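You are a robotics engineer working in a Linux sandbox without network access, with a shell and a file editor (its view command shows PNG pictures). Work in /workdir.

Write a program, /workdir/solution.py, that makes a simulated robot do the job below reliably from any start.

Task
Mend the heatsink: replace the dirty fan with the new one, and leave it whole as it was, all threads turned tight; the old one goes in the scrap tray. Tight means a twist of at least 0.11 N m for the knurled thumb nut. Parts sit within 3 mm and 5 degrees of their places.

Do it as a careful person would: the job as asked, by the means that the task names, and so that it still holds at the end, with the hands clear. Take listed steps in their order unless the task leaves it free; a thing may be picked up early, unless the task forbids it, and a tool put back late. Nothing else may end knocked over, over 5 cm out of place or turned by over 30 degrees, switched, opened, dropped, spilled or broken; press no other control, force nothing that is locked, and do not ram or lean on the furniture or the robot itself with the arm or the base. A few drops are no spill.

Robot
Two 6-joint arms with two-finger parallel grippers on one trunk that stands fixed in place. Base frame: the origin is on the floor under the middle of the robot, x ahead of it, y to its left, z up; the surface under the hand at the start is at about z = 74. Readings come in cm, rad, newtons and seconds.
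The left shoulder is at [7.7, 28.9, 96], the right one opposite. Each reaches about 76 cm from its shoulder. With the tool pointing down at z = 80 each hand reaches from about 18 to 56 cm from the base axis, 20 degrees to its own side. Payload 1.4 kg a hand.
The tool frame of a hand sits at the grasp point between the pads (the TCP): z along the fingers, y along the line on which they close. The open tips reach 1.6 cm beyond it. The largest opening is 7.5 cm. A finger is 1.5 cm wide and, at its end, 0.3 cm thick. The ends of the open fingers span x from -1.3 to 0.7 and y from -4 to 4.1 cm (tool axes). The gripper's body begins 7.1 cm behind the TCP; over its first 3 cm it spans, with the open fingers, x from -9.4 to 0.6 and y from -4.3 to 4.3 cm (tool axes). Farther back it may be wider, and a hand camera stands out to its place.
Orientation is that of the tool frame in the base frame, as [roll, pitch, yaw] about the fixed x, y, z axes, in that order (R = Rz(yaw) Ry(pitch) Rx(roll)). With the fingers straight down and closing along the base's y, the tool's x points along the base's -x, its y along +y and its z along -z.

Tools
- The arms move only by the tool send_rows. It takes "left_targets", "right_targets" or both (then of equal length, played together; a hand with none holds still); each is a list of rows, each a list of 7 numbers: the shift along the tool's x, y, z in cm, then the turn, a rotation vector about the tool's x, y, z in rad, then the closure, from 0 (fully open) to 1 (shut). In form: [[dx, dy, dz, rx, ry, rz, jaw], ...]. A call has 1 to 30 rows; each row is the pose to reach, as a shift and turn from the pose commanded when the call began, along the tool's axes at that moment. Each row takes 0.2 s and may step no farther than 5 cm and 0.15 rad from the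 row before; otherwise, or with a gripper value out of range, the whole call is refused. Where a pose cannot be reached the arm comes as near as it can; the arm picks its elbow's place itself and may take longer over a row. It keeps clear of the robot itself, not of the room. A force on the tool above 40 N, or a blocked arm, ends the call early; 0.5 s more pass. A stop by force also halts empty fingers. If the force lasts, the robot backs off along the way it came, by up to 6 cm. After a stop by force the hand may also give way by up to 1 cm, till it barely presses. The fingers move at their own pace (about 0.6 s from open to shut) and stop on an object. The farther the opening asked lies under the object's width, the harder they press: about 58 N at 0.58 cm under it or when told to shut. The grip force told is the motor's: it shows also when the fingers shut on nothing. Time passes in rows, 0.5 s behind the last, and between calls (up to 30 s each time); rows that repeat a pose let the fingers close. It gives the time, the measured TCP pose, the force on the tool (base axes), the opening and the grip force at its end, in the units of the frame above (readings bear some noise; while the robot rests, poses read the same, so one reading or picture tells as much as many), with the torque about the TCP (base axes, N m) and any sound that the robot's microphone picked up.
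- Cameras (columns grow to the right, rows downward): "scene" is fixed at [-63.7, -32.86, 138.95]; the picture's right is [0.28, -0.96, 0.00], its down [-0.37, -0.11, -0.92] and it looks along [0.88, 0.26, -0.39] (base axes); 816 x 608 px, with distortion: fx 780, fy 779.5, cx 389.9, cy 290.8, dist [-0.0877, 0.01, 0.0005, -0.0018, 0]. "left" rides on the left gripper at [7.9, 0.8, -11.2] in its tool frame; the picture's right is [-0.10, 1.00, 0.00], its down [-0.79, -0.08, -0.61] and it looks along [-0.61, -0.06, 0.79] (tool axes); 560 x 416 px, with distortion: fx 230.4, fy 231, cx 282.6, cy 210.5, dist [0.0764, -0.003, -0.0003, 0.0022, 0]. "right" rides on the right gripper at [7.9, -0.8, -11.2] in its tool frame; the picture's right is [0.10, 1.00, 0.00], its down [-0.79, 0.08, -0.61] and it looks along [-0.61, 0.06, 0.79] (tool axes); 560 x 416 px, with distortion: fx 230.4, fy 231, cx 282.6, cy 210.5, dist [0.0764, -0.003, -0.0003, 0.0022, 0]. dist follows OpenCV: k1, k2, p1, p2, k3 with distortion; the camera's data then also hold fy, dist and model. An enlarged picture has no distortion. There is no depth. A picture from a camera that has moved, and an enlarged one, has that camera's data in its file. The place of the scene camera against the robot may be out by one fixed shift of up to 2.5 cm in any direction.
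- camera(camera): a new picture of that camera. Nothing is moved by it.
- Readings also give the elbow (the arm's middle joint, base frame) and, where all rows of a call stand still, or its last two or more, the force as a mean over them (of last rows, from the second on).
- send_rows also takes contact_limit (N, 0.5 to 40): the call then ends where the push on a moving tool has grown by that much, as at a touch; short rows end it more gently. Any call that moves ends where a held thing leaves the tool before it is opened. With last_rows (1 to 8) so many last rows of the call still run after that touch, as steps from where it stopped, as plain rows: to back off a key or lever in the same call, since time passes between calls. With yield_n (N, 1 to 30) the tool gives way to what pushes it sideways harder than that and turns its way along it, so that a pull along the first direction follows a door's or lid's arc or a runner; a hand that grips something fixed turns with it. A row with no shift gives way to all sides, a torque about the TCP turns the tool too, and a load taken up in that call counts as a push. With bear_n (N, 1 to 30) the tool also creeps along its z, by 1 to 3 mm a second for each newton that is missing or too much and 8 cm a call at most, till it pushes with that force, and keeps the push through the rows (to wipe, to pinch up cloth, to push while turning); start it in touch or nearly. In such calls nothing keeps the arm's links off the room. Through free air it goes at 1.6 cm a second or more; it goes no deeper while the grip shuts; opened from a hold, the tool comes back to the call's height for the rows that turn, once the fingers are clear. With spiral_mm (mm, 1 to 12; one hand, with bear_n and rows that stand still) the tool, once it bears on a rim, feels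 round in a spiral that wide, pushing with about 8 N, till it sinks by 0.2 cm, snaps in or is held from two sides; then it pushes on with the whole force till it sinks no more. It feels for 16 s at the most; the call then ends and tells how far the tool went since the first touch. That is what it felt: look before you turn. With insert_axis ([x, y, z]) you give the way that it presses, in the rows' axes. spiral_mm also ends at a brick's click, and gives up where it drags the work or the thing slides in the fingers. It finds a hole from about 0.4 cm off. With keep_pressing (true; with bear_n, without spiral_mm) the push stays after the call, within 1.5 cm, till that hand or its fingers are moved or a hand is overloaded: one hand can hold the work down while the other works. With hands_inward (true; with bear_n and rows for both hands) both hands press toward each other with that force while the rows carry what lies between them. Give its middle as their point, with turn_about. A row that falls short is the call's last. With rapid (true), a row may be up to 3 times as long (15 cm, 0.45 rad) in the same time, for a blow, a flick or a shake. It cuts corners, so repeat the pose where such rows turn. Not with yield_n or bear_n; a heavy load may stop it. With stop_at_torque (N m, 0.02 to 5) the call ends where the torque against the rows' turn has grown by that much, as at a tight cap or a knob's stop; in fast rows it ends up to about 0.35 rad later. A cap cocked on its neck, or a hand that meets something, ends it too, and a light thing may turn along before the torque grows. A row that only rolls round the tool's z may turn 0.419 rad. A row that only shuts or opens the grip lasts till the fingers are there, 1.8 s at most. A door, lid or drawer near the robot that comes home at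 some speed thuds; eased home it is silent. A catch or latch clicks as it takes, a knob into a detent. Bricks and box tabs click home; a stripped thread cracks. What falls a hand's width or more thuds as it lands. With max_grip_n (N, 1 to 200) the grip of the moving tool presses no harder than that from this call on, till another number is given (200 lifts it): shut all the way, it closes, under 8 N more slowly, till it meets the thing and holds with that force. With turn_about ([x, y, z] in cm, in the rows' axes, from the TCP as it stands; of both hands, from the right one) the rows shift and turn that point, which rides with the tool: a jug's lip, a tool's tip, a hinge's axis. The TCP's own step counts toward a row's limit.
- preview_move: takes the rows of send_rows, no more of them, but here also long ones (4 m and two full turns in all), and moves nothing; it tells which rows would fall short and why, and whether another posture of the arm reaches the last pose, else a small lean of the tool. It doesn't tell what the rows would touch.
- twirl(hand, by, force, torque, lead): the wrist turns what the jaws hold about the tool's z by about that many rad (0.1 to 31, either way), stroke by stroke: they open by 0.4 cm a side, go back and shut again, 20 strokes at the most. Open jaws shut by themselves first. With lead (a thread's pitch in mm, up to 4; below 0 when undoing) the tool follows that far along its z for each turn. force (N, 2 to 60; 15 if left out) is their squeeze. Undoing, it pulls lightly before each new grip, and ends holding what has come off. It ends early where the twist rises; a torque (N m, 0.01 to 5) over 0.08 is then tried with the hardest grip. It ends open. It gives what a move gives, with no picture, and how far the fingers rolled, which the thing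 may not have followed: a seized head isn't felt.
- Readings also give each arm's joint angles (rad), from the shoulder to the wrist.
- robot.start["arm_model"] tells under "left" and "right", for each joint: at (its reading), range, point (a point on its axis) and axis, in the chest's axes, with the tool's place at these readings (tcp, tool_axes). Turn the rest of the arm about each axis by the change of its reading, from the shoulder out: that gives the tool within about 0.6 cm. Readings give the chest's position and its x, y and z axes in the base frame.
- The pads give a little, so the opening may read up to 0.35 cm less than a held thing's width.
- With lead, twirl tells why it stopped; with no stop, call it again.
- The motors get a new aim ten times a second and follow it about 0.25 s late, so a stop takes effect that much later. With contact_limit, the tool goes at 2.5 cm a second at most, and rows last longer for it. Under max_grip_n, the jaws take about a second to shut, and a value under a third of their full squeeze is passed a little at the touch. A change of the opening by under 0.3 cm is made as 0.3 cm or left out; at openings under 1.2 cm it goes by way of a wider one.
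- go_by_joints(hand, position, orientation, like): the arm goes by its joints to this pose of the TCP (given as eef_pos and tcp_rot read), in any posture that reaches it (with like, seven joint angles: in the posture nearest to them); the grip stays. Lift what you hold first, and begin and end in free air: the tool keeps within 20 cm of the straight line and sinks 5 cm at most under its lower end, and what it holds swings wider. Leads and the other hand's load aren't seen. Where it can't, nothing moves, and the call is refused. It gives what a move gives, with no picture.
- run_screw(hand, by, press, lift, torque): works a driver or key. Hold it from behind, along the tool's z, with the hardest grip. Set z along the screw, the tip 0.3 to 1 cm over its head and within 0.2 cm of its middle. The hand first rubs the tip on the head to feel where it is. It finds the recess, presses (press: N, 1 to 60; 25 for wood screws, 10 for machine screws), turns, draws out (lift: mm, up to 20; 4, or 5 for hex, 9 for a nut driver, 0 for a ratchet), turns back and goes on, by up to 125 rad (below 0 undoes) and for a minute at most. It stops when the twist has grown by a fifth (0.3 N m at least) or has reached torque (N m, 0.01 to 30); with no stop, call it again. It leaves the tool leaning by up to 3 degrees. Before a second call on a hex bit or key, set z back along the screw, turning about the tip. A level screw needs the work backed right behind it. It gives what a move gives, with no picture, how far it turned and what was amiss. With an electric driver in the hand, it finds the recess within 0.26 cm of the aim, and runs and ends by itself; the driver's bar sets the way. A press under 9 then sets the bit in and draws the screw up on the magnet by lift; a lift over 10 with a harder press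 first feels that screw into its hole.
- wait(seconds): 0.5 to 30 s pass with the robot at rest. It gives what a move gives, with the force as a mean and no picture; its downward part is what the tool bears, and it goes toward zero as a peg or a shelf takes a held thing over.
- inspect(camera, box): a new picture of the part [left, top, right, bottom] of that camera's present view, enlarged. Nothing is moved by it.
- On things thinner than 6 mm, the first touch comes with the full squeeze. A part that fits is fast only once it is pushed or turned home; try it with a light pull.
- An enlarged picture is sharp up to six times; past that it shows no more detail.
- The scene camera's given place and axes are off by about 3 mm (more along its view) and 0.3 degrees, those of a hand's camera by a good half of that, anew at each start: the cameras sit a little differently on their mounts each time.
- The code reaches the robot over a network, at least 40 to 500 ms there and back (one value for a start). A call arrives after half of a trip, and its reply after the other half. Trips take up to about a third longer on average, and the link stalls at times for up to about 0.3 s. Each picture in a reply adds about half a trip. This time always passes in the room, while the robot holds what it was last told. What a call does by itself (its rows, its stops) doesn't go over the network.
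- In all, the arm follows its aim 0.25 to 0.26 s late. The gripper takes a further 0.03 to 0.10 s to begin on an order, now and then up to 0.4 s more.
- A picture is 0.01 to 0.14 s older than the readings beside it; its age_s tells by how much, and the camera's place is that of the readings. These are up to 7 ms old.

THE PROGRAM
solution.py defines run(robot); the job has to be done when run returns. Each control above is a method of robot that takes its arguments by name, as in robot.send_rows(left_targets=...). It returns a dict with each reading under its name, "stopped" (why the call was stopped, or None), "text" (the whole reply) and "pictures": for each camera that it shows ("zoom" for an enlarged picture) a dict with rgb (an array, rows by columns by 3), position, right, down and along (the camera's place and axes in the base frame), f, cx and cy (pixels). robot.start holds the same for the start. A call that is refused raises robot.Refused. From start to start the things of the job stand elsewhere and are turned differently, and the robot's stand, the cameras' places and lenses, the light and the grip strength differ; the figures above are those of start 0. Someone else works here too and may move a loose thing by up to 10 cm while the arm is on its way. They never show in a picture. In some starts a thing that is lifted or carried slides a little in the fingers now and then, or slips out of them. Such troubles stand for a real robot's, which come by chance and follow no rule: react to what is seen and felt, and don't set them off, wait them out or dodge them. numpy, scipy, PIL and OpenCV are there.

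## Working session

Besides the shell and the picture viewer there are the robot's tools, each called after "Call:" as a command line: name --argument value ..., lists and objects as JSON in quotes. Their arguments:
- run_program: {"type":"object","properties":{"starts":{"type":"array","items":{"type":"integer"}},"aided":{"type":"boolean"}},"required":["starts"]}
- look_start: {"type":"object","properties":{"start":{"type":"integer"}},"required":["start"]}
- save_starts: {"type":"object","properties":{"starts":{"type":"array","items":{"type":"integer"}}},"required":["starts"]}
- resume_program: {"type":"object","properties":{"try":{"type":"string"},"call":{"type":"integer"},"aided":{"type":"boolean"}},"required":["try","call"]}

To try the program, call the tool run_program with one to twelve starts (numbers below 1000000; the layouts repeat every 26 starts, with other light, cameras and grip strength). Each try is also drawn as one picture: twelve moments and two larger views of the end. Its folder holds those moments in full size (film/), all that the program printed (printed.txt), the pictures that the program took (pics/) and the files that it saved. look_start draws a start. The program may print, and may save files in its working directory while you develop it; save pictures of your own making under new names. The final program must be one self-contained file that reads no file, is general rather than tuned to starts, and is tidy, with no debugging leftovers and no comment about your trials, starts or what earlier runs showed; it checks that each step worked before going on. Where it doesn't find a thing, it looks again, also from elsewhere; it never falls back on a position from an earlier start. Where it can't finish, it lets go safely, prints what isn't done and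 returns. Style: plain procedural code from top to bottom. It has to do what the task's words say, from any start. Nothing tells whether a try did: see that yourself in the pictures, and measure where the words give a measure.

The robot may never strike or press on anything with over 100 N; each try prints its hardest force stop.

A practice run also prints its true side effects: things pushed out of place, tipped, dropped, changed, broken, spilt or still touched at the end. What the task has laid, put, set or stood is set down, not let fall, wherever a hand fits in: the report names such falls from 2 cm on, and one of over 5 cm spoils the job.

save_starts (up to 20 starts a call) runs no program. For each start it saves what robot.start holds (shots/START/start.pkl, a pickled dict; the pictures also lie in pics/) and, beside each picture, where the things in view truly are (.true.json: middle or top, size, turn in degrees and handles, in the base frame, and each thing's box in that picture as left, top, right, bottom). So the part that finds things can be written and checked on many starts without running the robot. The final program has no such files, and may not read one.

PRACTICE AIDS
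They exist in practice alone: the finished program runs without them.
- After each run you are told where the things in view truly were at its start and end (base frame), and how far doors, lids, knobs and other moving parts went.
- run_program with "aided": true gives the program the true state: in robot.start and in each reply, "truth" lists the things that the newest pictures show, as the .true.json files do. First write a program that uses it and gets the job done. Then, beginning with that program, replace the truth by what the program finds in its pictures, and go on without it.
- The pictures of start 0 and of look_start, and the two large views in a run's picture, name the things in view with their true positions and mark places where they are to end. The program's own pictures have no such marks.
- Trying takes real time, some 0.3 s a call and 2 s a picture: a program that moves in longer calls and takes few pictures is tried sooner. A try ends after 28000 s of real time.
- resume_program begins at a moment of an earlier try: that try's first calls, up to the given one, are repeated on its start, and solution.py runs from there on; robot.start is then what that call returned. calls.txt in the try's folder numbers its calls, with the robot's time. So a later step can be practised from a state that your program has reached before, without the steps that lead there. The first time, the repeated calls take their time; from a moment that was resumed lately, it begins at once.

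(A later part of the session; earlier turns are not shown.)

```bash
cd /workdir; cat src/d_arm.py src/e_look.py
```

```text
# ---------------------------------------------------------------- the arms
# The arms are not where they read. A Kalman filter learns their errors, and the heatsink's place,
# from every picture of the heatsink's base plate.

S = {}
JOINTS = [0, 1, 3, 4, 5, 6]
PER_ARM = 36


def reading(reply, hand):
    return pose(Rotation.from_euler('xyz', reply[hand + '_tcp_rot']).as_matrix(), reply[hand + '_eef_pos'])


def camera_pose(picture):
    return rigid([picture['right'], picture['down'], picture['along']], picture['position'])


def setup(robot):
    S.update(robot=robot, errors=np.zeros(2 * PER_ARM + 3), doubt=np.eye(2 * PER_ARM + 3), things={}, detours=[])
    for i, hand in enumerate(HANDS):
        lens, tool = robot.start['pictures'][hand], reading(robot.start, hand)
        mount = inv(tool) @ camera_pose(lens)
        S[hand] = dict(name=hand, model=robot.start['arm_model'][hand], lens=lens, given=mount, mount=mount,
                       columns=np.arange(PER_ARM) + i * PER_ARM, command=tool, adrift=True, width=7.5,
                       load=None, barred=[], looks=0, gauged=False, trained=False)
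    note(robot.start)


def note(reply):
    for hand in HANDS:
        if hand + '_tcp_rot' in reply:
            S[hand].update(read=reading(reply, hand), joints=np.array(reply[hand + '_joint angles'])[JOINTS],
                           opening=reply[hand + '_opening'], twist=reply[hand + '_torque'][2])
    return reply


def call(control, **arguments):
    return note(getattr(S['robot'], control)(**arguments))


def chain(arm, joints):
    """Tool pose, Jacobian, joint axes and points on them at these joint angles."""
    model, T, axes, points = arm['model'], pose(p=(0, 0, 96)), [], []
    for i, angle in zip(JOINTS, joints):
        axis, point = unit(np.array(model['axis'][i])), np.array(model['point'][i])
        axes.append(T[:3, :3] @ axis)
        points.append(app(T, point))
        R = rotv(axis * (angle - model['at'][i]))
        T = T @ pose(R, point - R @ point)
    T, axes, points = T @ rigid(model['tool_axes'], model['tcp']), np.array(axes), np.array(points)
    return T, np.vstack([np.cross(axes, T[:3, 3] - points).T, axes.T]), axes, points


def bearing(arm, place):
    d = place[:2] - np.array(arm['model']['point'][0][:2])
    return np.degrees(np.arctan2(d[1], d[0]))


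def heading(arm, T):
    """The tool's turn about the vertical, counted from the side on which the wrist can reach it."""
    ahead = bearing(arm, T[:3, 3])
    return ahead + wrap(np.degrees(np.arctan2(-T[0, 1], T[1, 1])) - ahead)


def joints_for(arm, T):
    """Joint angles for tool pose T, and how far they keep from their stops (below 0: out of reach)."""
    ahead, sense = bearing(arm, T[:3, 3]), arm['model']['axis'][0][2]
    joints = np.array([sense * rad(ahead), 0.6, 1.3, 1.2, 1.57, sense * rad(ahead - heading(arm, T))])
    low, high = np.array(arm['model']['range'])[JOINTS].T
    for _ in range(20):
        tool, J = chain(arm, joints)[:2]
        miss = diff(T, tool)
        if abs(miss).max() < 1e-3:
            return joints, min(((joints - low) * [1, 1, 0.6, 1, 1, 1]).min(),
                               ((high - joints) * [1, 1, 1, 2, 1, 1.5]).min())
        step = np.linalg.solve(J.T @ J + 1e-9 * np.eye(6), J.T @ miss)
        joints = joints + step * min(1, 0.4 / abs(step).max())
    return joints, -1.0


def lever(offset):
    """How a small shift and turn about a point moves a frame at this offset from it."""
    A = np.eye(6)
    A[:3, 3:] = np.cross(np.eye(3), offset).T
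    return A


def sensitivity(arm, joints):
    """How the tool's pose depends on the errors: the joints' offsets, scales and sag, the arm's
    stand, the tool's seat, and a part that holds only near the present posture."""
    T, J, axes, points = chain(arm, joints)
    middle = [0.5, 0.7, 1.2, 1.3, 1.57, 0]
    sag = (np.cross(points[5] - points, [0, 0, -1.0]) * axes).sum(1)
    F = np.zeros((6, len(S['errors'])))
    F[:, arm['columns']] = np.c_[J * rad(2), J * (joints - middle) * rad(0.2), J * sag * rad(0.06),
                                 lever(T[:3, 3] - [42, 0, 80]) * np.repeat([0.5, rad(0.5)], 3),
                                 np.kron(np.eye(2), T[:3, :3]) * np.repeat([0.05, rad(0.3)], 3),
                                 np.diag([0.1, 0.1, 0.06, rad(0.15), rad(0.15), rad(0.15)])]
    return F, J


def where(arm):
    """The tool's true pose as well as it is known, with the play in the shoulder."""
    F, J = sensitivity(arm, arm['joints'])
    lag = np.linalg.solve(J, diff(arm['command'], arm['read']))[0]
    return shift(arm['read'], F @ S['errors'] - J[:, 0] * rad(0.14) * np.tanh(lag / rad(0.1)))


def aim(arm, T, rounds=2):
    """The command that takes the tool to the true pose T."""
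    command = T
    for _ in range(rounds):
        command = shift(T, -sensitivity(arm, joints_for(arm, command)[0])[0] @ S['errors'])
    return command


def learn(arm, seen, information):
    """Updates the errors and the heatsink's place from the pose in which the heatsink was seen.
    The other things were placed against the heatsink and follow it, unless it has really moved."""
    sink, P = S['things']['sink'], S['doubt']
    miss = diff(seen, sink['pose'])
    H = -lever(sink['pose'][:3, 3] - where(arm)[:3, 3]) @ sensitivity(arm, arm['joints'])[0]
    H[[0, 1, 5], [-3, -2, -1]] = 1, 1, rad(3)
    noise = 0.5 * np.linalg.inv(information + 1e-3 * np.eye(6)) + np.diag([0.01] * 3 + [0.0005] * 3) ** 2
    surprise = miss @ np.linalg.solve(H @ P @ H.T + noise, miss)
    moved = arm['trained'] and (surprise > 40 or P[-1, -1] > 4)
    P[-3:, -3:] += np.eye(3) * (4 if moved else 1e-4)
    gain = P @ H.T @ np.linalg.inv(H @ P @ H.T + noise)
    S['errors'] += gain @ miss
    S['doubt'] = P - gain @ H @ P
    x, y, turn = S['errors'][-3:]
    middle = sink['pose'][:3, 3]
    change = pose(rz(3 * turn), middle + [x, y, 0]) @ pose(p=-middle)
    for thing in [sink] if moved else S['things'].values():
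        if not thing['mounted']:
            thing['pose'] = change @ thing['pose']
    S['errors'][-3:] = 0
    DBG['learn'] = (miss, surprise)


def path(arm, A, B, step):
    """Poses from A to B, at most step cm and 0.14 rad apart, that keep the wrist off its stop."""
    a, b = heading(arm, A), heading(arm, B)
    level = rz(-a) @ A[:3, :3]
    lean, way = logr(rz(-b) @ B[:3, :3] @ level.T), B[:3, 3] - A[:3, 3]
    n = int(max(norm(way) / step, norm(lean + [0, 0, rad(b - a)]) / 0.14)) + 1
    return [pose(rz(a + (b - a) * s) @ rotv(lean * s) @ level, A[:3, 3] + way * s) for s in np.arange(1, n + 1) / n]


def send(arm, commands, step=3.0, **options):
    """Runs the arm through the commands; raises RuntimeError if it is stopped or falls short."""
    commands = [C for A, B in zip([arm['command']] + commands, commands) for C in path(arm, A, B, step)]
    while commands:
        batch, commands, before = commands[:30], commands[30:], arm['joints']
        rows = [inv(arm['command']) @ C for C in batch]
        rows = [np.r_[R[:3, 3], logr(R[:3, :3]), 1 - arm['width'] / 7.5].tolist() for R in rows]
        reply = call('send_rows', **{arm['name'] + '_targets': rows}, **options)
        arm['command'] = batch[-1]
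        local, fade = arm['columns'][-6:], np.exp(-0.03 - norm(arm['joints'] - before))
        S['errors'][local] *= fade
        S['doubt'][local] *= fade
        S['doubt'][:, local] *= fade
        S['doubt'][local, local] += 1 - fade ** 2
        trouble = reply['stopped'] or next((key for key in reply if 'out of reach' in key), None)
        if trouble:
            arm['barred'].append((batch + commands)[-1])
            arm.update(command=arm['read'], adrift=True)
            raise RuntimeError(trouble)


def move(arm, T, step=0.4):
    send(arm, [aim(arm, T)], step)


def jaws(arm, width, force=200):
    arm['width'] = width
    send(arm, [arm['command']], max_grip_n=force)


def settle(arm, T, tolerance):
    """Takes out what the joints' friction leaves of the way to T."""
    for _ in range(4):
        miss = diff(T, where(arm))
        if norm(miss[:3]) > 1.2:
            raise RuntimeError('the hand is held up')
        if norm(miss[:2]) < tolerance and abs(miss[2]) < 1.5 * tolerance:
            return
        send(arm, [shift(arm['command'], 0.8 * miss)] * 2)


# ---------------------------------------------------------------- getting about

def place_of(name):
    thing = S['things'][name]
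    return S['things']['sink']['pose'] @ thing['pose'] if thing['mounted'] else thing['pose']


def kind_of(name):
    return 'nut' if 'nut' in name else name


def solid(name, T, margin=0.0):
    a, b, high = SIZE[kind_of(name)]
    return app(T, corners(a + margin, b + margin, high + margin, -margin))


def pinch(point, yaw, tilt):
    """The tool leaning by tilt degrees, with the lowest corners of its fingers level with the point."""
    t = rad(tilt)
    low = max(1.58 * np.cos(t) + 0.7 * np.sin(t), 1.5 * np.cos(t) - 0.45 * np.sin(t))
    return pose(rz(yaw) @ rotv([0, -t, 0]) @ np.diag([-1.0, 1, -1]), point + rz(yaw) @ [-0.12 - 0.01 * tilt, 0, low])


def hand_points(width):
    """Points on the fingers, the gripper's body and the camera, in the tool's frame."""
    fingers = ((0.7, 1.55, 0.3), (-0.45, 1.45, 0.3), (0.7, 0, 0.4), (-1.65, 0, 0.4), (0.7, -2.2, 1),
               (-3.6, -2.2, 1), (0.7, -4.7, 2), (-3, -4.7, 2), (-6.2, -4.7, 2), (-9.7, -5.4, 2))
    camera = ((3.5, -12), (6.2, -12.3), (9.6, -9.7), (11.3, -11.9))
    return np.array([(x, s * (width / 2 + thick), z) for s in (-1, 1) for x, z, thick in fingers]
                    + [(x, y, z) for x in (-9.4, -7, -4.4, -2, 0.6) for y in (-4.6, -2.3, 0, 2.3, 4.6) for z in (-7.1, -11)]
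                    + [(x, y, z) for x, z in camera for y in (-3, 0, 3)])


def rise_needed(T, points, skip=(), gap=0.8):
    """How much higher than T the points must be to clear the things and the robot's shelf by gap.
    The robot itself keeps the bulk of the wrist farther from the shelf than that."""
    points, shelf, need = app(T, points), pose(p=(0, 0, TABLE)), 0.0
    boxes = [(points, shelf, (15, 45, 12)), (app(T, corners(6.3, 4.3, -10, -13) - [5.7, 0, 0]), shelf, (16.7, 45, 14.5))]
    for name, thing in S['things'].items():
        if name not in skip and not thing['mounted'] and name not in (S['left']['load'], S['right']['load']):
            sizes = [(8, 6.5, 1), (6, 4.2, 5.8), (3.4, 3.4, 11.6)] if name == 'sink' else [SIZE[kind_of(name)]]
            level = pose(rz(yaw_of(thing['pose'])), thing['pose'][:3, 3])
            boxes += [(points, level, size) for size in sizes]
    for places, frame, (a, b, high) in boxes:
        local = app(inv(frame), places)
        over = (abs(local[:, 0]) < a + gap) & (abs(local[:, 1]) < b + gap)
        if over.any():
            need = max(need, high + gap - local[over, 2].min())
    return need


def effort(arm, T, width, skip=(), rise=0.0):
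    """The cost of working at T and up to rise above it; 30 or more: it collides or is out of reach."""
    command = aim(arm, T, 1)
    margin = min(joints_for(arm, up(command, z))[1] for z in {0.0, rise})
    points = hand_points(width)
    hit = rise_needed(T, points, skip)
    barred = any(norm(diff(command, B) * [1, 1, 0.3, 9, 9, 9]) < 2.2 for B in arm['barred'])
    grounded = app(T, points)[:, 2].min() < TABLE - 0.25
    return (100 * (margin < 0.08 or grounded) + 30 * (hit > 0) + 10 * hit + 50 * barred + 10 * max(0, 0.45 - margin)
            + abs(heading(arm, T) - bearing(arm, T[:3, 3])) / 150 + max(0, 17 - (T @ arm['mount'])[0, 3]) / 3)


def eased(arm, T):
    """T, leaned outward as far as it takes to keep the wrist off its stop."""
    outward = rz(bearing(arm, T[:3, 3])) @ [0, -1, 0]
    leaning = (shift(T, np.r_[0, 0, 0, rad(a) * outward]) for a in range(0, 41, 4))
    return next((L for L in leaning if joints_for(arm, L)[1] > 0.1), T)


def lift(arm):
    send(arm, [eased(arm, up(arm['command'], z)) for z in (1.0, 2.0, 3.0)], 0.6)


def go(arm, T, width=None):
    """Goes up, over whatever is in the way, and down to T."""
    start = where(arm)
    points = hand_points(max(arm['opening'], width or 0))
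    if arm['load']:
        points = np.vstack([points, solid(arm['load'], arm['held'])])
    way = [start] + path(arm, start, T, 1.5)
    z = np.array([X[2, 3] + rise_needed(X, points, gap=1.5) for X in way])
    z = np.max([z, np.r_[z[1:], 0], np.r_[0, z[:-1]]], 0)
    z = np.minimum(np.maximum.accumulate(z), np.maximum.accumulate(z[::-1])[::-1])
    commands = [eased(arm, aim(arm, up(X, height - X[2, 3]))) for X, height in zip(way, z)]
    if z[0] > start[2, 3] + 0.3 or arm['adrift']:
        send(arm, commands[:1], 1.0)
    if arm['adrift']:
        call('go_by_joints', hand=arm['name'], position=commands[0][:3, 3].tolist(),
             orientation=Rotation.from_matrix(commands[0][:3, :3]).as_euler('xyz').tolist(),
             like=np.insert(arm['joints'], 2, 0).tolist())
        arm['adrift'] = False
    if width is not None:
        arm['width'] = width
    send(arm, commands[1:] + [eased(arm, aim(arm, T))] * 3, 1.8)


def park(arm):
    home = pinch(np.array([27, 37 if arm['name'] == 'left' else -37, TABLE + 26]), 0, 0)
    if norm(diff(where(arm), home)[:3]) > 4:
        go(arm, home)


def travel(arm, T, width=None):
    park(S['left' if arm['name'] == 'right' else 'right'])
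    go(arm, T, width)


# ---------------------------------------------------------------- looking

ENOUGH = {'sink': 0.8, 'rest': 0.75, 'tray': 0.7, 'new fan': 0.6, 'dirty fan': 0.6, 'filter': 0.55,
          'guard': 0.58, 'nut': 0.45}
NUT_SLACK = (0.5, 0.5, 0.1, 0.005, 0.005, 0.15)
MAP_MIDDLE, MAP_RADIUS, MAP_CELL = np.array([42, 0, TABLE]), 34, 0.5
MAP_PLACES = MAP_MIDDLE + np.moveaxis(np.mgrid[-68:69, -68:69, 0:1][..., 0], 0, -1) * MAP_CELL
# The left hand's x, y, turn and tilt for looks over the table; the right hand mirrors them.
SURVEY_VIEWS = (((34, 10, -20, 20), (32, 13, -40, 0), (32, 13, 40, 0)),
                ((30, 13, 0, 0), (28, 25, 0, 0), (36, 2, 0, 8), (42, 20, 0, 25)),
                ((26, 2, -80, 0), (26, 2, 80, 0), (44, 0, -30, 20)))
FINGER_SOLIDS = ([(-4.1, 0, -2.65), (-1.75, -0.12, 0.1), (-0.45, -0.14, 1.4), (0.85, -0.1, 1.55),
                  (0.85, 0.25, 1.55), (0.85, 0.75, -1.4), (-4.1, 0.9, -2.65)],
                 [(0.85, 0.75, -1.4), (0.85, 2.1, -4.7), (0.85, 0, -1.4), (-4.1, 0, -2.65), (-6.3, 0, -4.7),
                  (-9.4, 0, -7.1), (-9.4, 3, -7.1), (0.85, 2.6, -7.1)])


def develop(arm, picture, bare=False):
    """The picture with the camera's true pose and, unless bare, the hand and its load masked."""
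    tool = where(arm)
    picture = dict(picture, camera=tool @ arm['mount'] @ inv(arm['given']) @ inv(arm['read']) @ camera_pose(picture))
    solids = [app(tool, (np.array(P) + [0, arm['opening'] / 2, 0]) * [1, s, 1]) for P in FINGER_SOLIDS for s in (-1, 1)]
    solids.append(app(tool, corners(5.3, 9, -5.5, -13) + [-5.3, 0, 0]))
    if arm['load']:
        solids.append(solid(arm['load'], tool @ arm['held'], 0.25))
    return cover(picture, [] if bare else solids)


def snap(arm, points=None):
    """A picture of the hand's camera, enlarged round the points if any are given.
    An arm that is nearly stretched needs time to stop swinging."""
    if arm['joints'][2] < 0.75:
        call('wait', seconds=0.8)
    if points is None:
        return call('camera', camera=arm['name'])['pictures'][arm['name']]
    uv = project(dict(arm['lens'], camera=where(arm) @ arm['mount']), points)
    size = np.array(arm['lens']['rgb'].shape[1::-1])
    low = np.clip(uv.min(0), 0, size - 40)
    box = np.r_[low, np.clip(uv.max(0), low + 40, size)].astype(int).tolist()
    return call('inspect', camera=arm['name'], box=box)['pictures']['zoom']


def calibrate_mount(arm):
    """Finds how the camera sits on the hand from the outline of the fingers."""
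    tool = where(arm)
    picture = develop(arm, snap(arm, app(tool, corners(3, arm['opening'] / 2 + 2, 2, -4))), bare=True)
    seen, share, _ = fit(picture, tool, lambda eye: finger_outline(arm['opening']),
                         (0.4, 0.4, 0.4, 0.006, 0.006, 0.006), (12, 9, 6, 4, 3, 2, 1.5))
    if share > 0.6:
        arm['mount'] = inv(seen) @ tool @ arm['mount']
    return share > 0.75


def stack_outline(eye):
    """The plate, with few points on its shadowy near edges, and whatever is uppermost on the studs."""
    plate = sink_outline(eye)
    top = next((name for name in ('guard', 'filter', 'dirty fan', 'new fan') if name in S['things'] and seated(name)), None)
    if top:
        upper = OUTLINE[top](eye - [0, 0, SEAT[top]])
        upper[:, 2] += SEAT[top]
    else:
        upper = np.vstack([line((x, y, 6.3), (x, y, 9.6), (1, 0, 0), 0, 30, 0.2) for x, y in STUDS.values()])
    return np.vstack([plate[plate[:, 2] > 0.5], plate[plate[:, 2] < 0.5][::5], upper])


def sink_in(arm, raw, radius=0):
    """The heatsink's pose and the fit's information in a picture, or None."""
    picture, sink, spread = develop(arm, raw), place_of('sink'), np.array([1, 1, 1, 0.03, 0.03, 0.05])
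    for wide in (False, True) if radius else (False,):
        rough, share, _ = (detect(picture, 'sink', turned(sink, 'sink', 18), radius, 2 * spread) if wide
                           else fit(picture, sink, sink_outline, spread))
        plain = share >= ENOUGH['sink']
        level = fit(picture, pose(rz(yaw_of(rough)), rough[:3, 3]), sink_outline, spread * [1, 1, 1, 0.01, 0.01, 1])[0]
        fits = [fit(picture, start, stack_outline, 0.4 * spread, (12, 10, 8, 6, 4, 3, 2, 1.5)[first:])
                for start in ((level, rough) if plain else (sink, level, rough)) for first in (0, 4)]
        seen, whole, information = max(fits, key=lambda result: result[1])
        DBG['sink'], DBG['stack'] = share, whole
        if whole > (0.3 if plain else 0.6):
            return seen, information
    return None


def snap_sink(arm):
    sink = place_of('sink')
    return snap(arm, np.vstack([solid('sink', sink, 1.0), app(sink, corners(3.3, 3.3, 11.8))]))


def see_sink(arm):
    """Brings the arm's errors and the heatsink's place up to date. The hand must not touch anything."""
    before, raw = place_of('sink'), snap_sink(arm)
    sight = sink_in(arm, raw, 4)
    if sight is None:
        S['things']['sink']['sure'] = False
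        raise RuntimeError('the heatsink is not where it was')
    learn(arm, *sight)
    if arm['trained'] and norm(diff(place_of('sink'), before) * [1, 1, 0, 0, 0, 5]) > 0.6:
        raise RuntimeError('the heatsink has moved')
    return raw


def remember(name, T, mounted=False):
    S['things'][name] = dict(pose=inv(place_of('sink')) @ T if mounted else T, mounted=mounted, sure=True)


def sight_of(arm, name, expected, spread, radius, raw=None, bare=False):
    """The thing's pose near the expected one, or None."""
    kind = kind_of(name)
    picture = develop(arm, raw or snap(arm, solid(name, expected, 1.0 + 0.4 * radius)), bare)
    if kind == 'nut':
        picture = shrunk(picture, min(1, 22 * norm(picture['camera'][:3, 3] - expected[:3, 3]) / picture['f']))
    if kind in ('rest', 'tray'):
        picture = cover(picture, [solid(other, place_of(other), 0.3) for other in ('guard', 'filter', 'dirty fan', 'sink')
                                  if other in S['things']])
    seen, share, _ = fit(picture, expected, OUTLINE[kind], spread)
    if share < ENOUGH[kind] + 0.15:
        seen, share, _ = max((seen, share, None), detect(picture, kind, turned(expected, kind, 12), radius, spread),
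                             key=lambda result: result[1])
    S['picture'] = picture
    DBG['sight'] = (picture, seen, share)
    behind_shelf = picture['camera'][0, 3] < 18 and expected[0, 3] < 27
    return seen if share >= ENOUGH[kind] * (0.65 if behind_shelf else 1) and has_tint(picture, seen, kind) else None


def hub_label(T, radius):
    """The writing on the hub of the fan at T, from the last picture, in the fan's own axes."""
    steps = np.arange(-radius, radius, 0.025)
    grid = np.stack(np.meshgrid(steps, steps, [2.44]), -1)[:, :, 0]
    grey = sample(S['picture']['rgb'].astype(np.float32).mean(2), project(S['picture'], app(T, grid)))
    inside = np.hypot(grid[..., 0], grid[..., 1]) < 0.95
    return inside * (cv2.GaussianBlur(grey, (0, 0), 1) - cv2.GaussianBlur(grey, (0, 0), 3))


def locate(arm, name):
    """Looks at a thing from close by and notes its pose; raises RuntimeError if it has left its place."""
    thing, expected = S['things'][name], place_of(name)
    slack = {'nut': NUT_SLACK, 'rest': (0.5, 0.5, 0.2, 0.002, 0.002, 0.03),
             'tray': (0.5, 0.5, 0.2, 0.002, 0.002, 0.03)}.get(kind_of(name), (0.5, 0.5, 0.4, 0.03, 0.03, 0.1))
    seen = sight_of(arm, name, expected, slack, 2.5)
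    if seen is None:
        thing['sure'] = False
        arm['barred'] += [] if thing['mounted'] else [arm['command']]
        raise RuntimeError('the %s is not where it was' % name)
    if name == 'dirty fan' and thing['mounted']:
        S['label'] = hub_label(seen, 0.9)
    remember(name, seen, thing['mounted'])
    return seen


def check_hold(arm, raw=None):
    """Measures how the load lies in the fingers now, if it stands out from its background."""
    name, tool = arm['load'], where(arm)
    if not holds(arm, name):
        raise RuntimeError('the %s has left the fingers' % name)
    slack = (0.3, 0.3, 0.1, 0.01, 0.01, 0.001) if kind_of(name) == 'nut' else (0.3, 0.3, 0.3, 0.1, 0.1, 0.1)
    seen = sight_of(arm, name, tool @ arm['held'], slack, 1.0, raw, bare=True)
    if seen is not None:
        arm['held'] = inv(tool) @ seen


def use(arm):
    """Learns an arm's errors round the heatsink before it first works."""
    if arm['trained']:
        return
    for turn, distance, tilt in ((0, 14, 0), (-65, 12, 0), (65, 12, 0), (0, 12, 24)):
        point = app(place_of('sink'), (0, 0, 3))
        views = [pinch(point, bearing(arm, point) + k * turn, t) @ pose(p=(0, 0, -distance))
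                 for k in (1, 0.5) for t in range(tilt, 41, 8)]
        view = next((T for T in views if effort(arm, T, 7.5) < 3), None)
        if view is not None:
            travel(arm, view, 7.5)
            see_sink(arm)
    arm['trained'] = True


def pick_out(arm, raw, names):
    """Notes those of the big things that show in a wide picture."""
    for name in names:
        picture = develop(arm, raw)
        if name != 'sink':
            sink = place_of('sink')
            picture = cover(picture, [solid('sink', sink, 0.3), app(sink, corners(3.5, 3.5, 11.3))])
        loose = 2.0 if name == 'sink' else 0.6
        guesses = [turned(pose(p=(42, 0, TABLE + z)), name) for z in ((-2, 2) if name == 'sink' else (0,))]
        seen, share, _ = max((detect(picture, name, g, 34, loose * np.array([1, 1, 1, 0.03, 0.03, 0.2])) for g in guesses),
                             key=lambda result: result[1])
        shown = visible(picture, seen, OUTLINE[name])[4].mean()
        if share > ENOUGH[name] + 0.1 and shown > (0.75 if name == 'sink' else 0.6):
            remember(name, pose(rz(yaw_of(seen)), (*seen[:2, 3], TABLE)))


def chart_table(arm, raw):
    """Adds to the map of bare table what this picture shows of it: smooth, bright and joined to the heatsink."""
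    image, shown = from_above(develop(arm, raw), MAP_MIDDLE, MAP_RADIUS, MAP_CELL)
    level = np.log(image + 25)
    slope = np.hypot(cv2.Sobel(level, cv2.CV_32F, 1, 0), cv2.Sobel(level, cv2.CV_32F, 0, 1)).max(2) / 8
    local = abs(app(inv(place_of('sink')), MAP_PLACES))
    ring = shown & (abs(np.maximum(local[..., 0] - 8, local[..., 1] - 6.5) - 2) < 1)
    if ring.any():
        bright = image.mean(2) > 0.6 * np.percentile(image.mean(2)[ring], 75)
        patches = cv2.connectedComponents(np.uint8(shown & bright & (slope < 0.035)), connectivity=4)[1]
        S['bare'] = S.get('bare', False) | np.isin(patches, patches[ring & (patches > 0)])


def survey(names):
    """Looks over the table with both hands, from as many places as it takes to find the things."""
    for views in SURVEY_VIEWS:
        for side, arm in ((1, S['left']), (-1, S['right'])):
            for x, y, yaw, tilt in views:
                missing = [name for name in names if not S['things'].get(name, {}).get('sure')]
                if not missing and arm['looks'] > 2:
                    break
                travel(arm, pinch(np.array([x, side * y, TABLE + 23]), side * yaw, tilt), None if arm['load'] else 7.5)
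                arm['looks'] += 1
                if not arm['gauged'] and not arm['trained']:
                    arm['gauged'] = calibrate_mount(arm)
                raw = snap(arm)
                if 'sink' in missing:
                    pick_out(arm, raw, ['sink'])
                    S['doubt'][-3:, -3:] += 9 * np.eye(3)
                sight = S['things'].get('sink', {}).get('sure') and sink_in(arm, raw, 8)
                if sight:
                    learn(arm, *sight)
                    chart_table(arm, raw)
                    pick_out(arm, raw, [name for name in missing if name != 'sink'])
    missing = [name for name in names if not S['things'].get(name, {}).get('sure')]
    if missing:
        raise RuntimeError('not found: ' + ', '.join(missing))
```

```bash
cd /workdir; cat src/f_parts.py
```

```text
# ---------------------------------------------------------------- carrying parts

STUDS = {'first nut': (2.5, 2.5), 'second nut': (-2.5, -2.5)}
STUD_TIP = 9.8
SEAT = {'dirty fan': 5.8, 'new fan': 5.8, 'filter': 8.3, 'guard': 9.0, 'nut': 9.15}
# How high above a part's foot the fingers end, how wide they open for it, and what they read on it.
GRASP = {'dirty fan': (0.9, 7.5, 5.96), 'new fan': (0.9, 7.5, 5.96), 'filter': (0.33, 7.5, 5.96),
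         'guard': (0.27, 7.5, 5.57), 'nut': (1.05, 3.6, 1.66)}
NUT_TILT = 13


def holder(name):
    return next((S[hand] for hand in HANDS if S[hand]['load'] == name), None)


def holds(arm, name):
    return abs(arm['opening'] - GRASP[kind_of(name)][2]) < 0.25


def on_base(base, T):
    return T if base is None else place_of(base) @ T


def grasps_on(name):
    """The tool's poses on a part, each with a cost. A nut that lies is taken at a slant to stand it up."""
    kind = kind_of(name)
    if lies(place_of(name)):
        grips = [((0.65, 0, 0.45), 0, -37), ((0.25, 0, 0.3), 180, 51)] + [((0, 0, 0.3), a, t) for a in (0, 180) for t in (0, 20)]
        return [(0, inv(LYING) @ pinch(np.array(point), side, tilt)) for point, side, tilt in grips]
    return [(abs(tilt - 10) / 15, pinch(np.array([0, 0, GRASP[kind][0]]), side, tilt))
            for tilt in ((NUT_TILT, 0, 26, -20) if kind == 'nut' else (8, 0, 16, 24, 31, 37, -10, -22, -34))
            for side in range(0, 360, 45 if kind == 'nut' else 90)]


def choose(name, base, goals):
    """The arm, its pose on the part and the goal that cost least. Goals are (extra cost, pose on base)."""
    kind, arm = kind_of(name), holder(name)
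    width, off_studs = GRASP[kind][1], STUD_TIP + 1.2 - SEAT[kind]
    if arm:
        grasps = [(0, arm, inv(arm['held']))]
    else:
        mounted = S['things'][name]['mounted']
        skip, rise = (('sink',), off_studs) if mounted else ((name, ground(place_of(name)[:3, 3], ('rest', 'tray'))[0]), 3.5)
        grasps = [(cost + 0.5 * (not S[hand]['trained']) + effort(S[hand], place_of(name) @ grasp, width, skip, rise), S[hand], grasp)
                  for hand in HANDS for cost, grasp in grasps_on(name)]
    plan = (100,)
    for cost, arm, grasp in sorted(grasps, key=lambda item: item[0]):
        for extra, goal in goals:
            if cost + extra < plan[0]:
                there = effort(arm, on_base(base, goal) @ grasp, width, (name, base), off_studs if base == 'sink' else 3.0)
                plan = min(plan, (cost + extra + there, arm, grasp, goal), key=lambda item: item[0])
    DBG['plan'] = plan
    if plan[0] >= 100:
        raise RuntimeError('no arm can take the %s there' % name)
    return plan


def fetch(name, base, goals):
    """Gets the part into a hand that can take it to one of the goals; gives the arm and the goal."""
    if holder(name):
        _, arm, _, goal = choose(name, base, goals)
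        return arm, goal
    kind = kind_of(name)
    for _ in range(4):
        _, arm, grasp, goal = choose(name, base, goals)
        use(arm)
        planned, mounted = place_of(name), S['things'][name]['mounted']
        travel(arm, up(planned @ grasp, 3.5), GRASP[kind][1])
        if mounted:
            see_sink(arm)
        if norm(diff(locate(arm, name), planned) * [1, 1, 1, 6, 6, 6]) < 1.5:
            break
    move(arm, up(place_of(name) @ grasp, 0.6))
    if mounted:
        see_sink(arm)
    part = locate(arm, name)
    move(arm, part @ grasp, 0.2)
    settle(arm, part @ grasp, 0.06 if mounted else 0.1)
    send(arm, [up(arm['command'], diff(arm['read'], arm['command'])[2])])
    jaws(arm, 0, 25)
    DBG['grasp'](diff(where(arm), part @ grasp))
    if not holds(arm, name) or abs(diff(where(arm), part @ grasp)[2]) > (0.2 if kind == 'filter' else 0.35):
        arm['barred'].append(arm['command'])
        raise RuntimeError('the fingers did not close well on the %s' % name)
    arm.update(load=name, held=inv(where(arm)) @ part)
    arm['held'][1, 3] = 0
    move(arm, up(part @ grasp, STUD_TIP + 1.2 - SEAT[kind] if mounted else 2.5), 0.25)
    remember(name, where(arm) @ arm['held'])
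    if mounted:
        see_sink(arm)
    return arm, goal


def let_go(arm, T, mounted=False):
    """Opens the fingers on the load, which rests at T, and lifts the hand clear."""
    name = arm['load']
    if not holds(arm, name):
        raise RuntimeError('the %s has left the fingers' % name)
    jaws(arm, GRASP[kind_of(name)][1])
    arm['load'] = None
    remember(name, T, mounted)
    lift(arm)


def lay(name, base, goals):
    """Sets a part down at one of the goals and sees that it lies there."""
    just_seen = base is None or not S['things'][base]['sure']
    find(name)
    find(base)
    arm, goal = fetch(name, base, goals)
    travel(arm, up(on_base(base, goal) @ inv(arm['held']), 3.0))
    if not just_seen:
        planned = place_of(base)
        if norm(diff(locate(arm, base), planned)[:2]) > 1.5:
            raise RuntimeError('the %s has moved' % base)
    check_hold(arm)
    target = on_base(base, goal)
    move(arm, up(target @ inv(arm['held']), -0.4), 0.25)
    let_go(arm, target)
    seen = locate(arm, name)
    if norm(diff(seen, target)[:2]) > 2 or abs(lean_of(seen) - lean_of(target)) > 10:
        raise RuntimeError('the %s does not lie well' % name)


def load_on_sink(arm):
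    """The pose of the load in the heatsink's frame, by sight alone: it holds while the load touches."""
    sight = sink_in(arm, snap_sink(arm))
    if kind_of(arm['load']) != 'nut':
        check_hold(arm)
    return inv(sight[0] if sight else place_of('sink')) @ where(arm) @ arm['held']


def thread_on(arm, goal, depth, entered):
    """Lowers the load onto the studs' tips and rubs it toward its place until it goes on by entered cm."""
    def tool(height):
        return place_of('sink') @ up(goal, STUD_TIP + height - goal[2, 3]) @ inv(arm['held'])

    travel(arm, tool(1.2))
    for _ in range(5):
        see_sink(arm)
        check_hold(arm)
        move(arm, tool(0.3), 0.2)
        see_sink(arm)
        settle(arm, tool(0.25), 0.07)
        DBG['hover'] = diff(where(arm), tool(0.25))
        send(arm, [up(arm['command'], -0.25 - depth)], 0.15)
        for radius in (0.08, 0.12, 0.16, 0.2, None):
            part = load_on_sink(arm)
            DBG['peck'](part, goal)
            miss = diff(place_of('sink') @ goal, place_of('sink') @ part) * [1, 1, 0, 0, 0, 1]
            if part[2, 3] < STUD_TIP - entered and lean_of(part) < 3 and norm(miss[:2]) < 0.25:
                return
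            if radius is None or norm(miss[:2]) > 0.4 or lean_of(part) > 3:
                break
            centre = shift(arm['command'], 0.8 * miss)
            send(arm, [shift(centre, np.r_[rz(a) @ (radius, 0, 0), 0, 0, 0]) for a in range(0, 420, 60)] + [centre])
        move(arm, tool(1.2), 0.3)
    raise RuntimeError('the %s does not go onto the studs' % arm['load'])


def seated(name):
    T = S['things'][name]['pose']
    return (S['things'][name]['mounted'] and norm(T[:2, 3]) < 0.2 and abs(T[2, 3] - SEAT[name]) < 0.2
            and lean_of(T) < 3 and abs(wrap(yaw_of(T), 90)) < 3)


def read_hub(name):
    """Finds which way round a fan lies, by matching the writing on its hub with that of the old fan."""
    arm = look_at(place_of(name)[:3, 3], 9)
    if arm:
        seen = locate(arm, name)
        DBG['label']([cv2.matchTemplate(hub_label(seen @ spin(a), 1.05), S['label'], cv2.TM_CCOEFF_NORMED).max() for a in (0, 90, 180, 270)])
        remember(name, max((seen @ spin(a) for a in (0, 90, 180, 270)),
                           key=lambda T: cv2.matchTemplate(hub_label(T, 1.05), S['label'], cv2.TM_CCOEFF_NORMED).max()))


def mount(name):
    """Puts a part onto the studs the way round that it belongs, by way of the table if the wrist
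    cannot turn it so far at once, and sees that it sits."""
    find('sink')
    find(name)
    if name == 'new fan' and not holder(name) and not S['things'][name]['mounted']:
        read_hub(name)
    goals = [(20 * (a != 0), pose(rz(a), (0, 0, SEAT[name]))) for a in (0, 90, 180, 270)]
    arm, goal = fetch(name, 'sink', goals)
    while abs(yaw_of(goal)) > 1 and S['detours'].count(name) < 2:
        S['detours'].append(name)
        lay(name, None, [(cost + abs(yaw_of(inv(place_of('sink')) @ T)) / 15, T) for cost, T in free_places(name)])
        arm, goal = fetch(name, 'sink', goals)
    thread_on(arm, goal, 0.7, 0.3)
    move(arm, place_of('sink') @ up(goal, -0.4) @ inv(arm['held']), 0.25)
    part = load_on_sink(arm)
    DBG['peck'](part, goal)
    if part[2, 3] > SEAT[name] + 0.3:
        raise RuntimeError('the %s sticks on the studs' % name)
    let_go(arm, place_of('sink') @ goal, mounted=True)
    see_sink(arm)
    locate(arm, name)
    if not seated(name):
        raise RuntimeError('the %s does not sit flat' % name)


def free_places(name):
    """Goals on bare table, with room round them, well within reach."""
    bare = S['bare'].copy()
    for other, thing in S['things'].items():
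        if other != name and not thing['mounted'] and not holder(other):
            local, (a, b, _) = abs(app(inv(thing['pose']), MAP_PLACES)), SIZE[kind_of(other)]
            bare &= np.hypot(local[..., 0], local[..., 1]) > 2.5 if a < 1 else (local[..., 0] > a) | (local[..., 1] > b)
    room = cv2.distanceTransform(np.uint8(bare), cv2.DIST_L2, 5) * MAP_CELL - SIZE[kind_of(name)][0]
    x, y = MAP_PLACES[..., 0], MAP_PLACES[..., 1]
    arms = [holder(name)] if holder(name) else [S[hand] for hand in HANDS]
    reach = np.min([np.hypot(x - a, y - b) for a, b, _ in (arm['model']['point'][0] for arm in arms)], 0)
    cost = (0.5 * np.maximum(0, 7 - room) + 2 * np.maximum(0, 3 - room) + 50 * (room < 1)
            + 0.1 * np.hypot(x - 36, y) + np.maximum(0, 27 - x) + 0.7 * np.maximum(0, reach - 44))
    places = []
    for _ in range(20):
        best = np.unravel_index(cost.argmin(), cost.shape)
        places.append((cost[best], MAP_PLACES[best]))
        cost[np.linalg.norm(MAP_PLACES - MAP_PLACES[best], axis=2) < 3.5] = 1000
    return [(extra - places[0][0], pose(rz(a), place)) for extra, place in places for a in range(0, 360, 45)]


def stand_nut(name):
    """Stands a nut on the table. One that lies is first laid better if no hand can right it from there."""
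    for _ in range(3):
        goals = free_places(name)
        slants = [grasp for _, grasp in grasps_on(name)[:2]] if lies(place_of(name)) else []
        lay(name, None, goals + [(cost + 15 + min(effort(S[hand], T @ LYING @ grasp, 3.6, (name,), 3.5) for hand in HANDS),
                                  T @ LYING) for grasp in slants for cost, T in goals[:40]])
        if not lies(place_of(name)):
            return
    raise RuntimeError('the %s cannot be stood up' % name)


def ground(place, bases=('sink', 'rest', 'tray')):
    """What a part lies on at this place, and how high above the table."""
    for base in bases:
        if (abs(app(inv(place_of(base)), place))[:2] < SIZE[base][:2]).all():
            return base, {'sink': 1.0, 'rest': 1.1, 'tray': 0.4}[base]
    return None, 0.0


def look_at(spot, distance, turn=0):
    """Points a free hand at a spot, its camera away from the robot's shelf; gives the arm, or None."""
    def cost(arm, a, tilt, T):
        return (effort(arm, T, 7.5) + tilt / 10 + abs(a - turn) / 50 + (not arm['trained'])
                + max(0, 24 - (T @ arm['mount'])[0, 3]) / 2)

    views = [(S[hand], a, tilt, pinch(spot, bearing(S[hand], spot) + a, tilt) @ pose(p=(0, 0, -distance)))
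             for hand in HANDS if not S[hand]['load'] for a in (0, -50, 50, -100, 100) for tilt in (0, 10, 20, 30)]
    arm, _, _, view = best = min(views, key=lambda item: cost(*item))
    if cost(*best) < 30:
        use(arm)
        travel(arm, view, 7.5)
        return arm


def search_round(arm, name, spot):
    """The pose of a part that rests within about 11 cm of the spot, or None. Likely places get a closer look."""
    def view(place, radius):
        known = [solid(other, place_of(other), 0.2) for other, thing in S['things'].items()
                 if kind_of(other) in GRASP and thing['sure'] and not holder(other)]
        cooler = [app(place_of('sink'), box) for box in (corners(4.2, 4, 6, 1), corners(6, 2.8, 4.5, 1))]
        return cover(develop(arm, snap(arm, place + corners(radius, radius, 0))), known + cooler)

    def guesses(place):
        return [turned(pose(p=place) @ resting, kind) for resting in ([np.eye(4), LYING] if kind == 'nut' else [np.eye(4)])]

    kind, places = kind_of(name), []
    slack = NUT_SLACK if kind == 'nut' else (1, 1, 0.6, 0.1, 0.1, 0.2)
    picture = view(spot, 9)
    hints = [fit(picture, T, OUTLINE[kind], slack) for group in guesses(spot)
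             for T in search(picture, group, OUTLINE[kind], SIZE[kind], 12, 12)]
    for hint, share, _ in sorted(hints, key=lambda result: -result[1]):
        place = np.r_[app(hint, (0, 0, 1.5))[:2], TABLE + ground(hint[:3, 3])[1]]
        if share < 0.3 or len(places) > 2 or any(norm(place - other) < 2 for other in places):
            continue
        places.append(place)
        close = view(place, SIZE[kind][0] + 2.5)
        seen, share, _ = max((detect(close, kind, group, 2.5, slack, 12) for group in guesses(place)), key=lambda result: result[1])
        DBG['hunt'](name, close, seen, share)
        if share > max(ENOUGH[kind], 0.55) and visible(close, seen, OUTLINE[kind])[4].mean() > 0.7:
            return seen
    return None


def hunt(name):
    """Looks for a part on the stack, if it was last there, and then in widening rings on the table."""
    kind, last = kind_of(name), place_of(name)
    local = inv(place_of('sink')) @ last
    if norm(local[:2, 3]) < 5 and local[2, 3] > 5:
        seat = place_of('sink') @ pose(rz(yaw_of(local)), (*STUDS.get(name, (0, 0)), SEAT[kind]))
        arm = look_at(seat[:3, 3] - [0, 0, 4], 9)
        if arm:
            see_sink(arm)
            seen = sight_of(arm, name, up(seat, 0.2), NUT_SLACK if kind == 'nut' else (1, 1, 1, 0.2, 0.2, 0.2),
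                            0.5 if kind == 'nut' else 2.5)
            if seen is not None:
                return remember(name, seen, mounted=True)
    for radius, count, turn in ((0, 1, 0), (0, 1, 100), (0, 1, -100), (10, 6, 0), (10, 3, 100), (10, 3, -100), (21, 12, 0)):
        for k in range(count):
            spot = np.r_[last[:2, 3], TABLE + 0.3] + rz(360 * k / count + turn) @ [radius, 0, 0]
            arm = spot[0] > 8 and look_at(np.maximum(spot, [19, -99, 0]), 16, turn)
            seen = search_round(arm, name, np.maximum(spot, [17, -99, 0])) if arm else None
            if seen is not None:
                return remember(name, seen)
    raise RuntimeError('the %s is nowhere to be seen' % name)


def find(name):
    """Finds a thing again if it has left its place."""
    if name is None or holder(name) or S['things'][name]['sure']:
        return
    if kind_of(name) in GRASP:
        hunt(name)
    else:
        survey([name])
```

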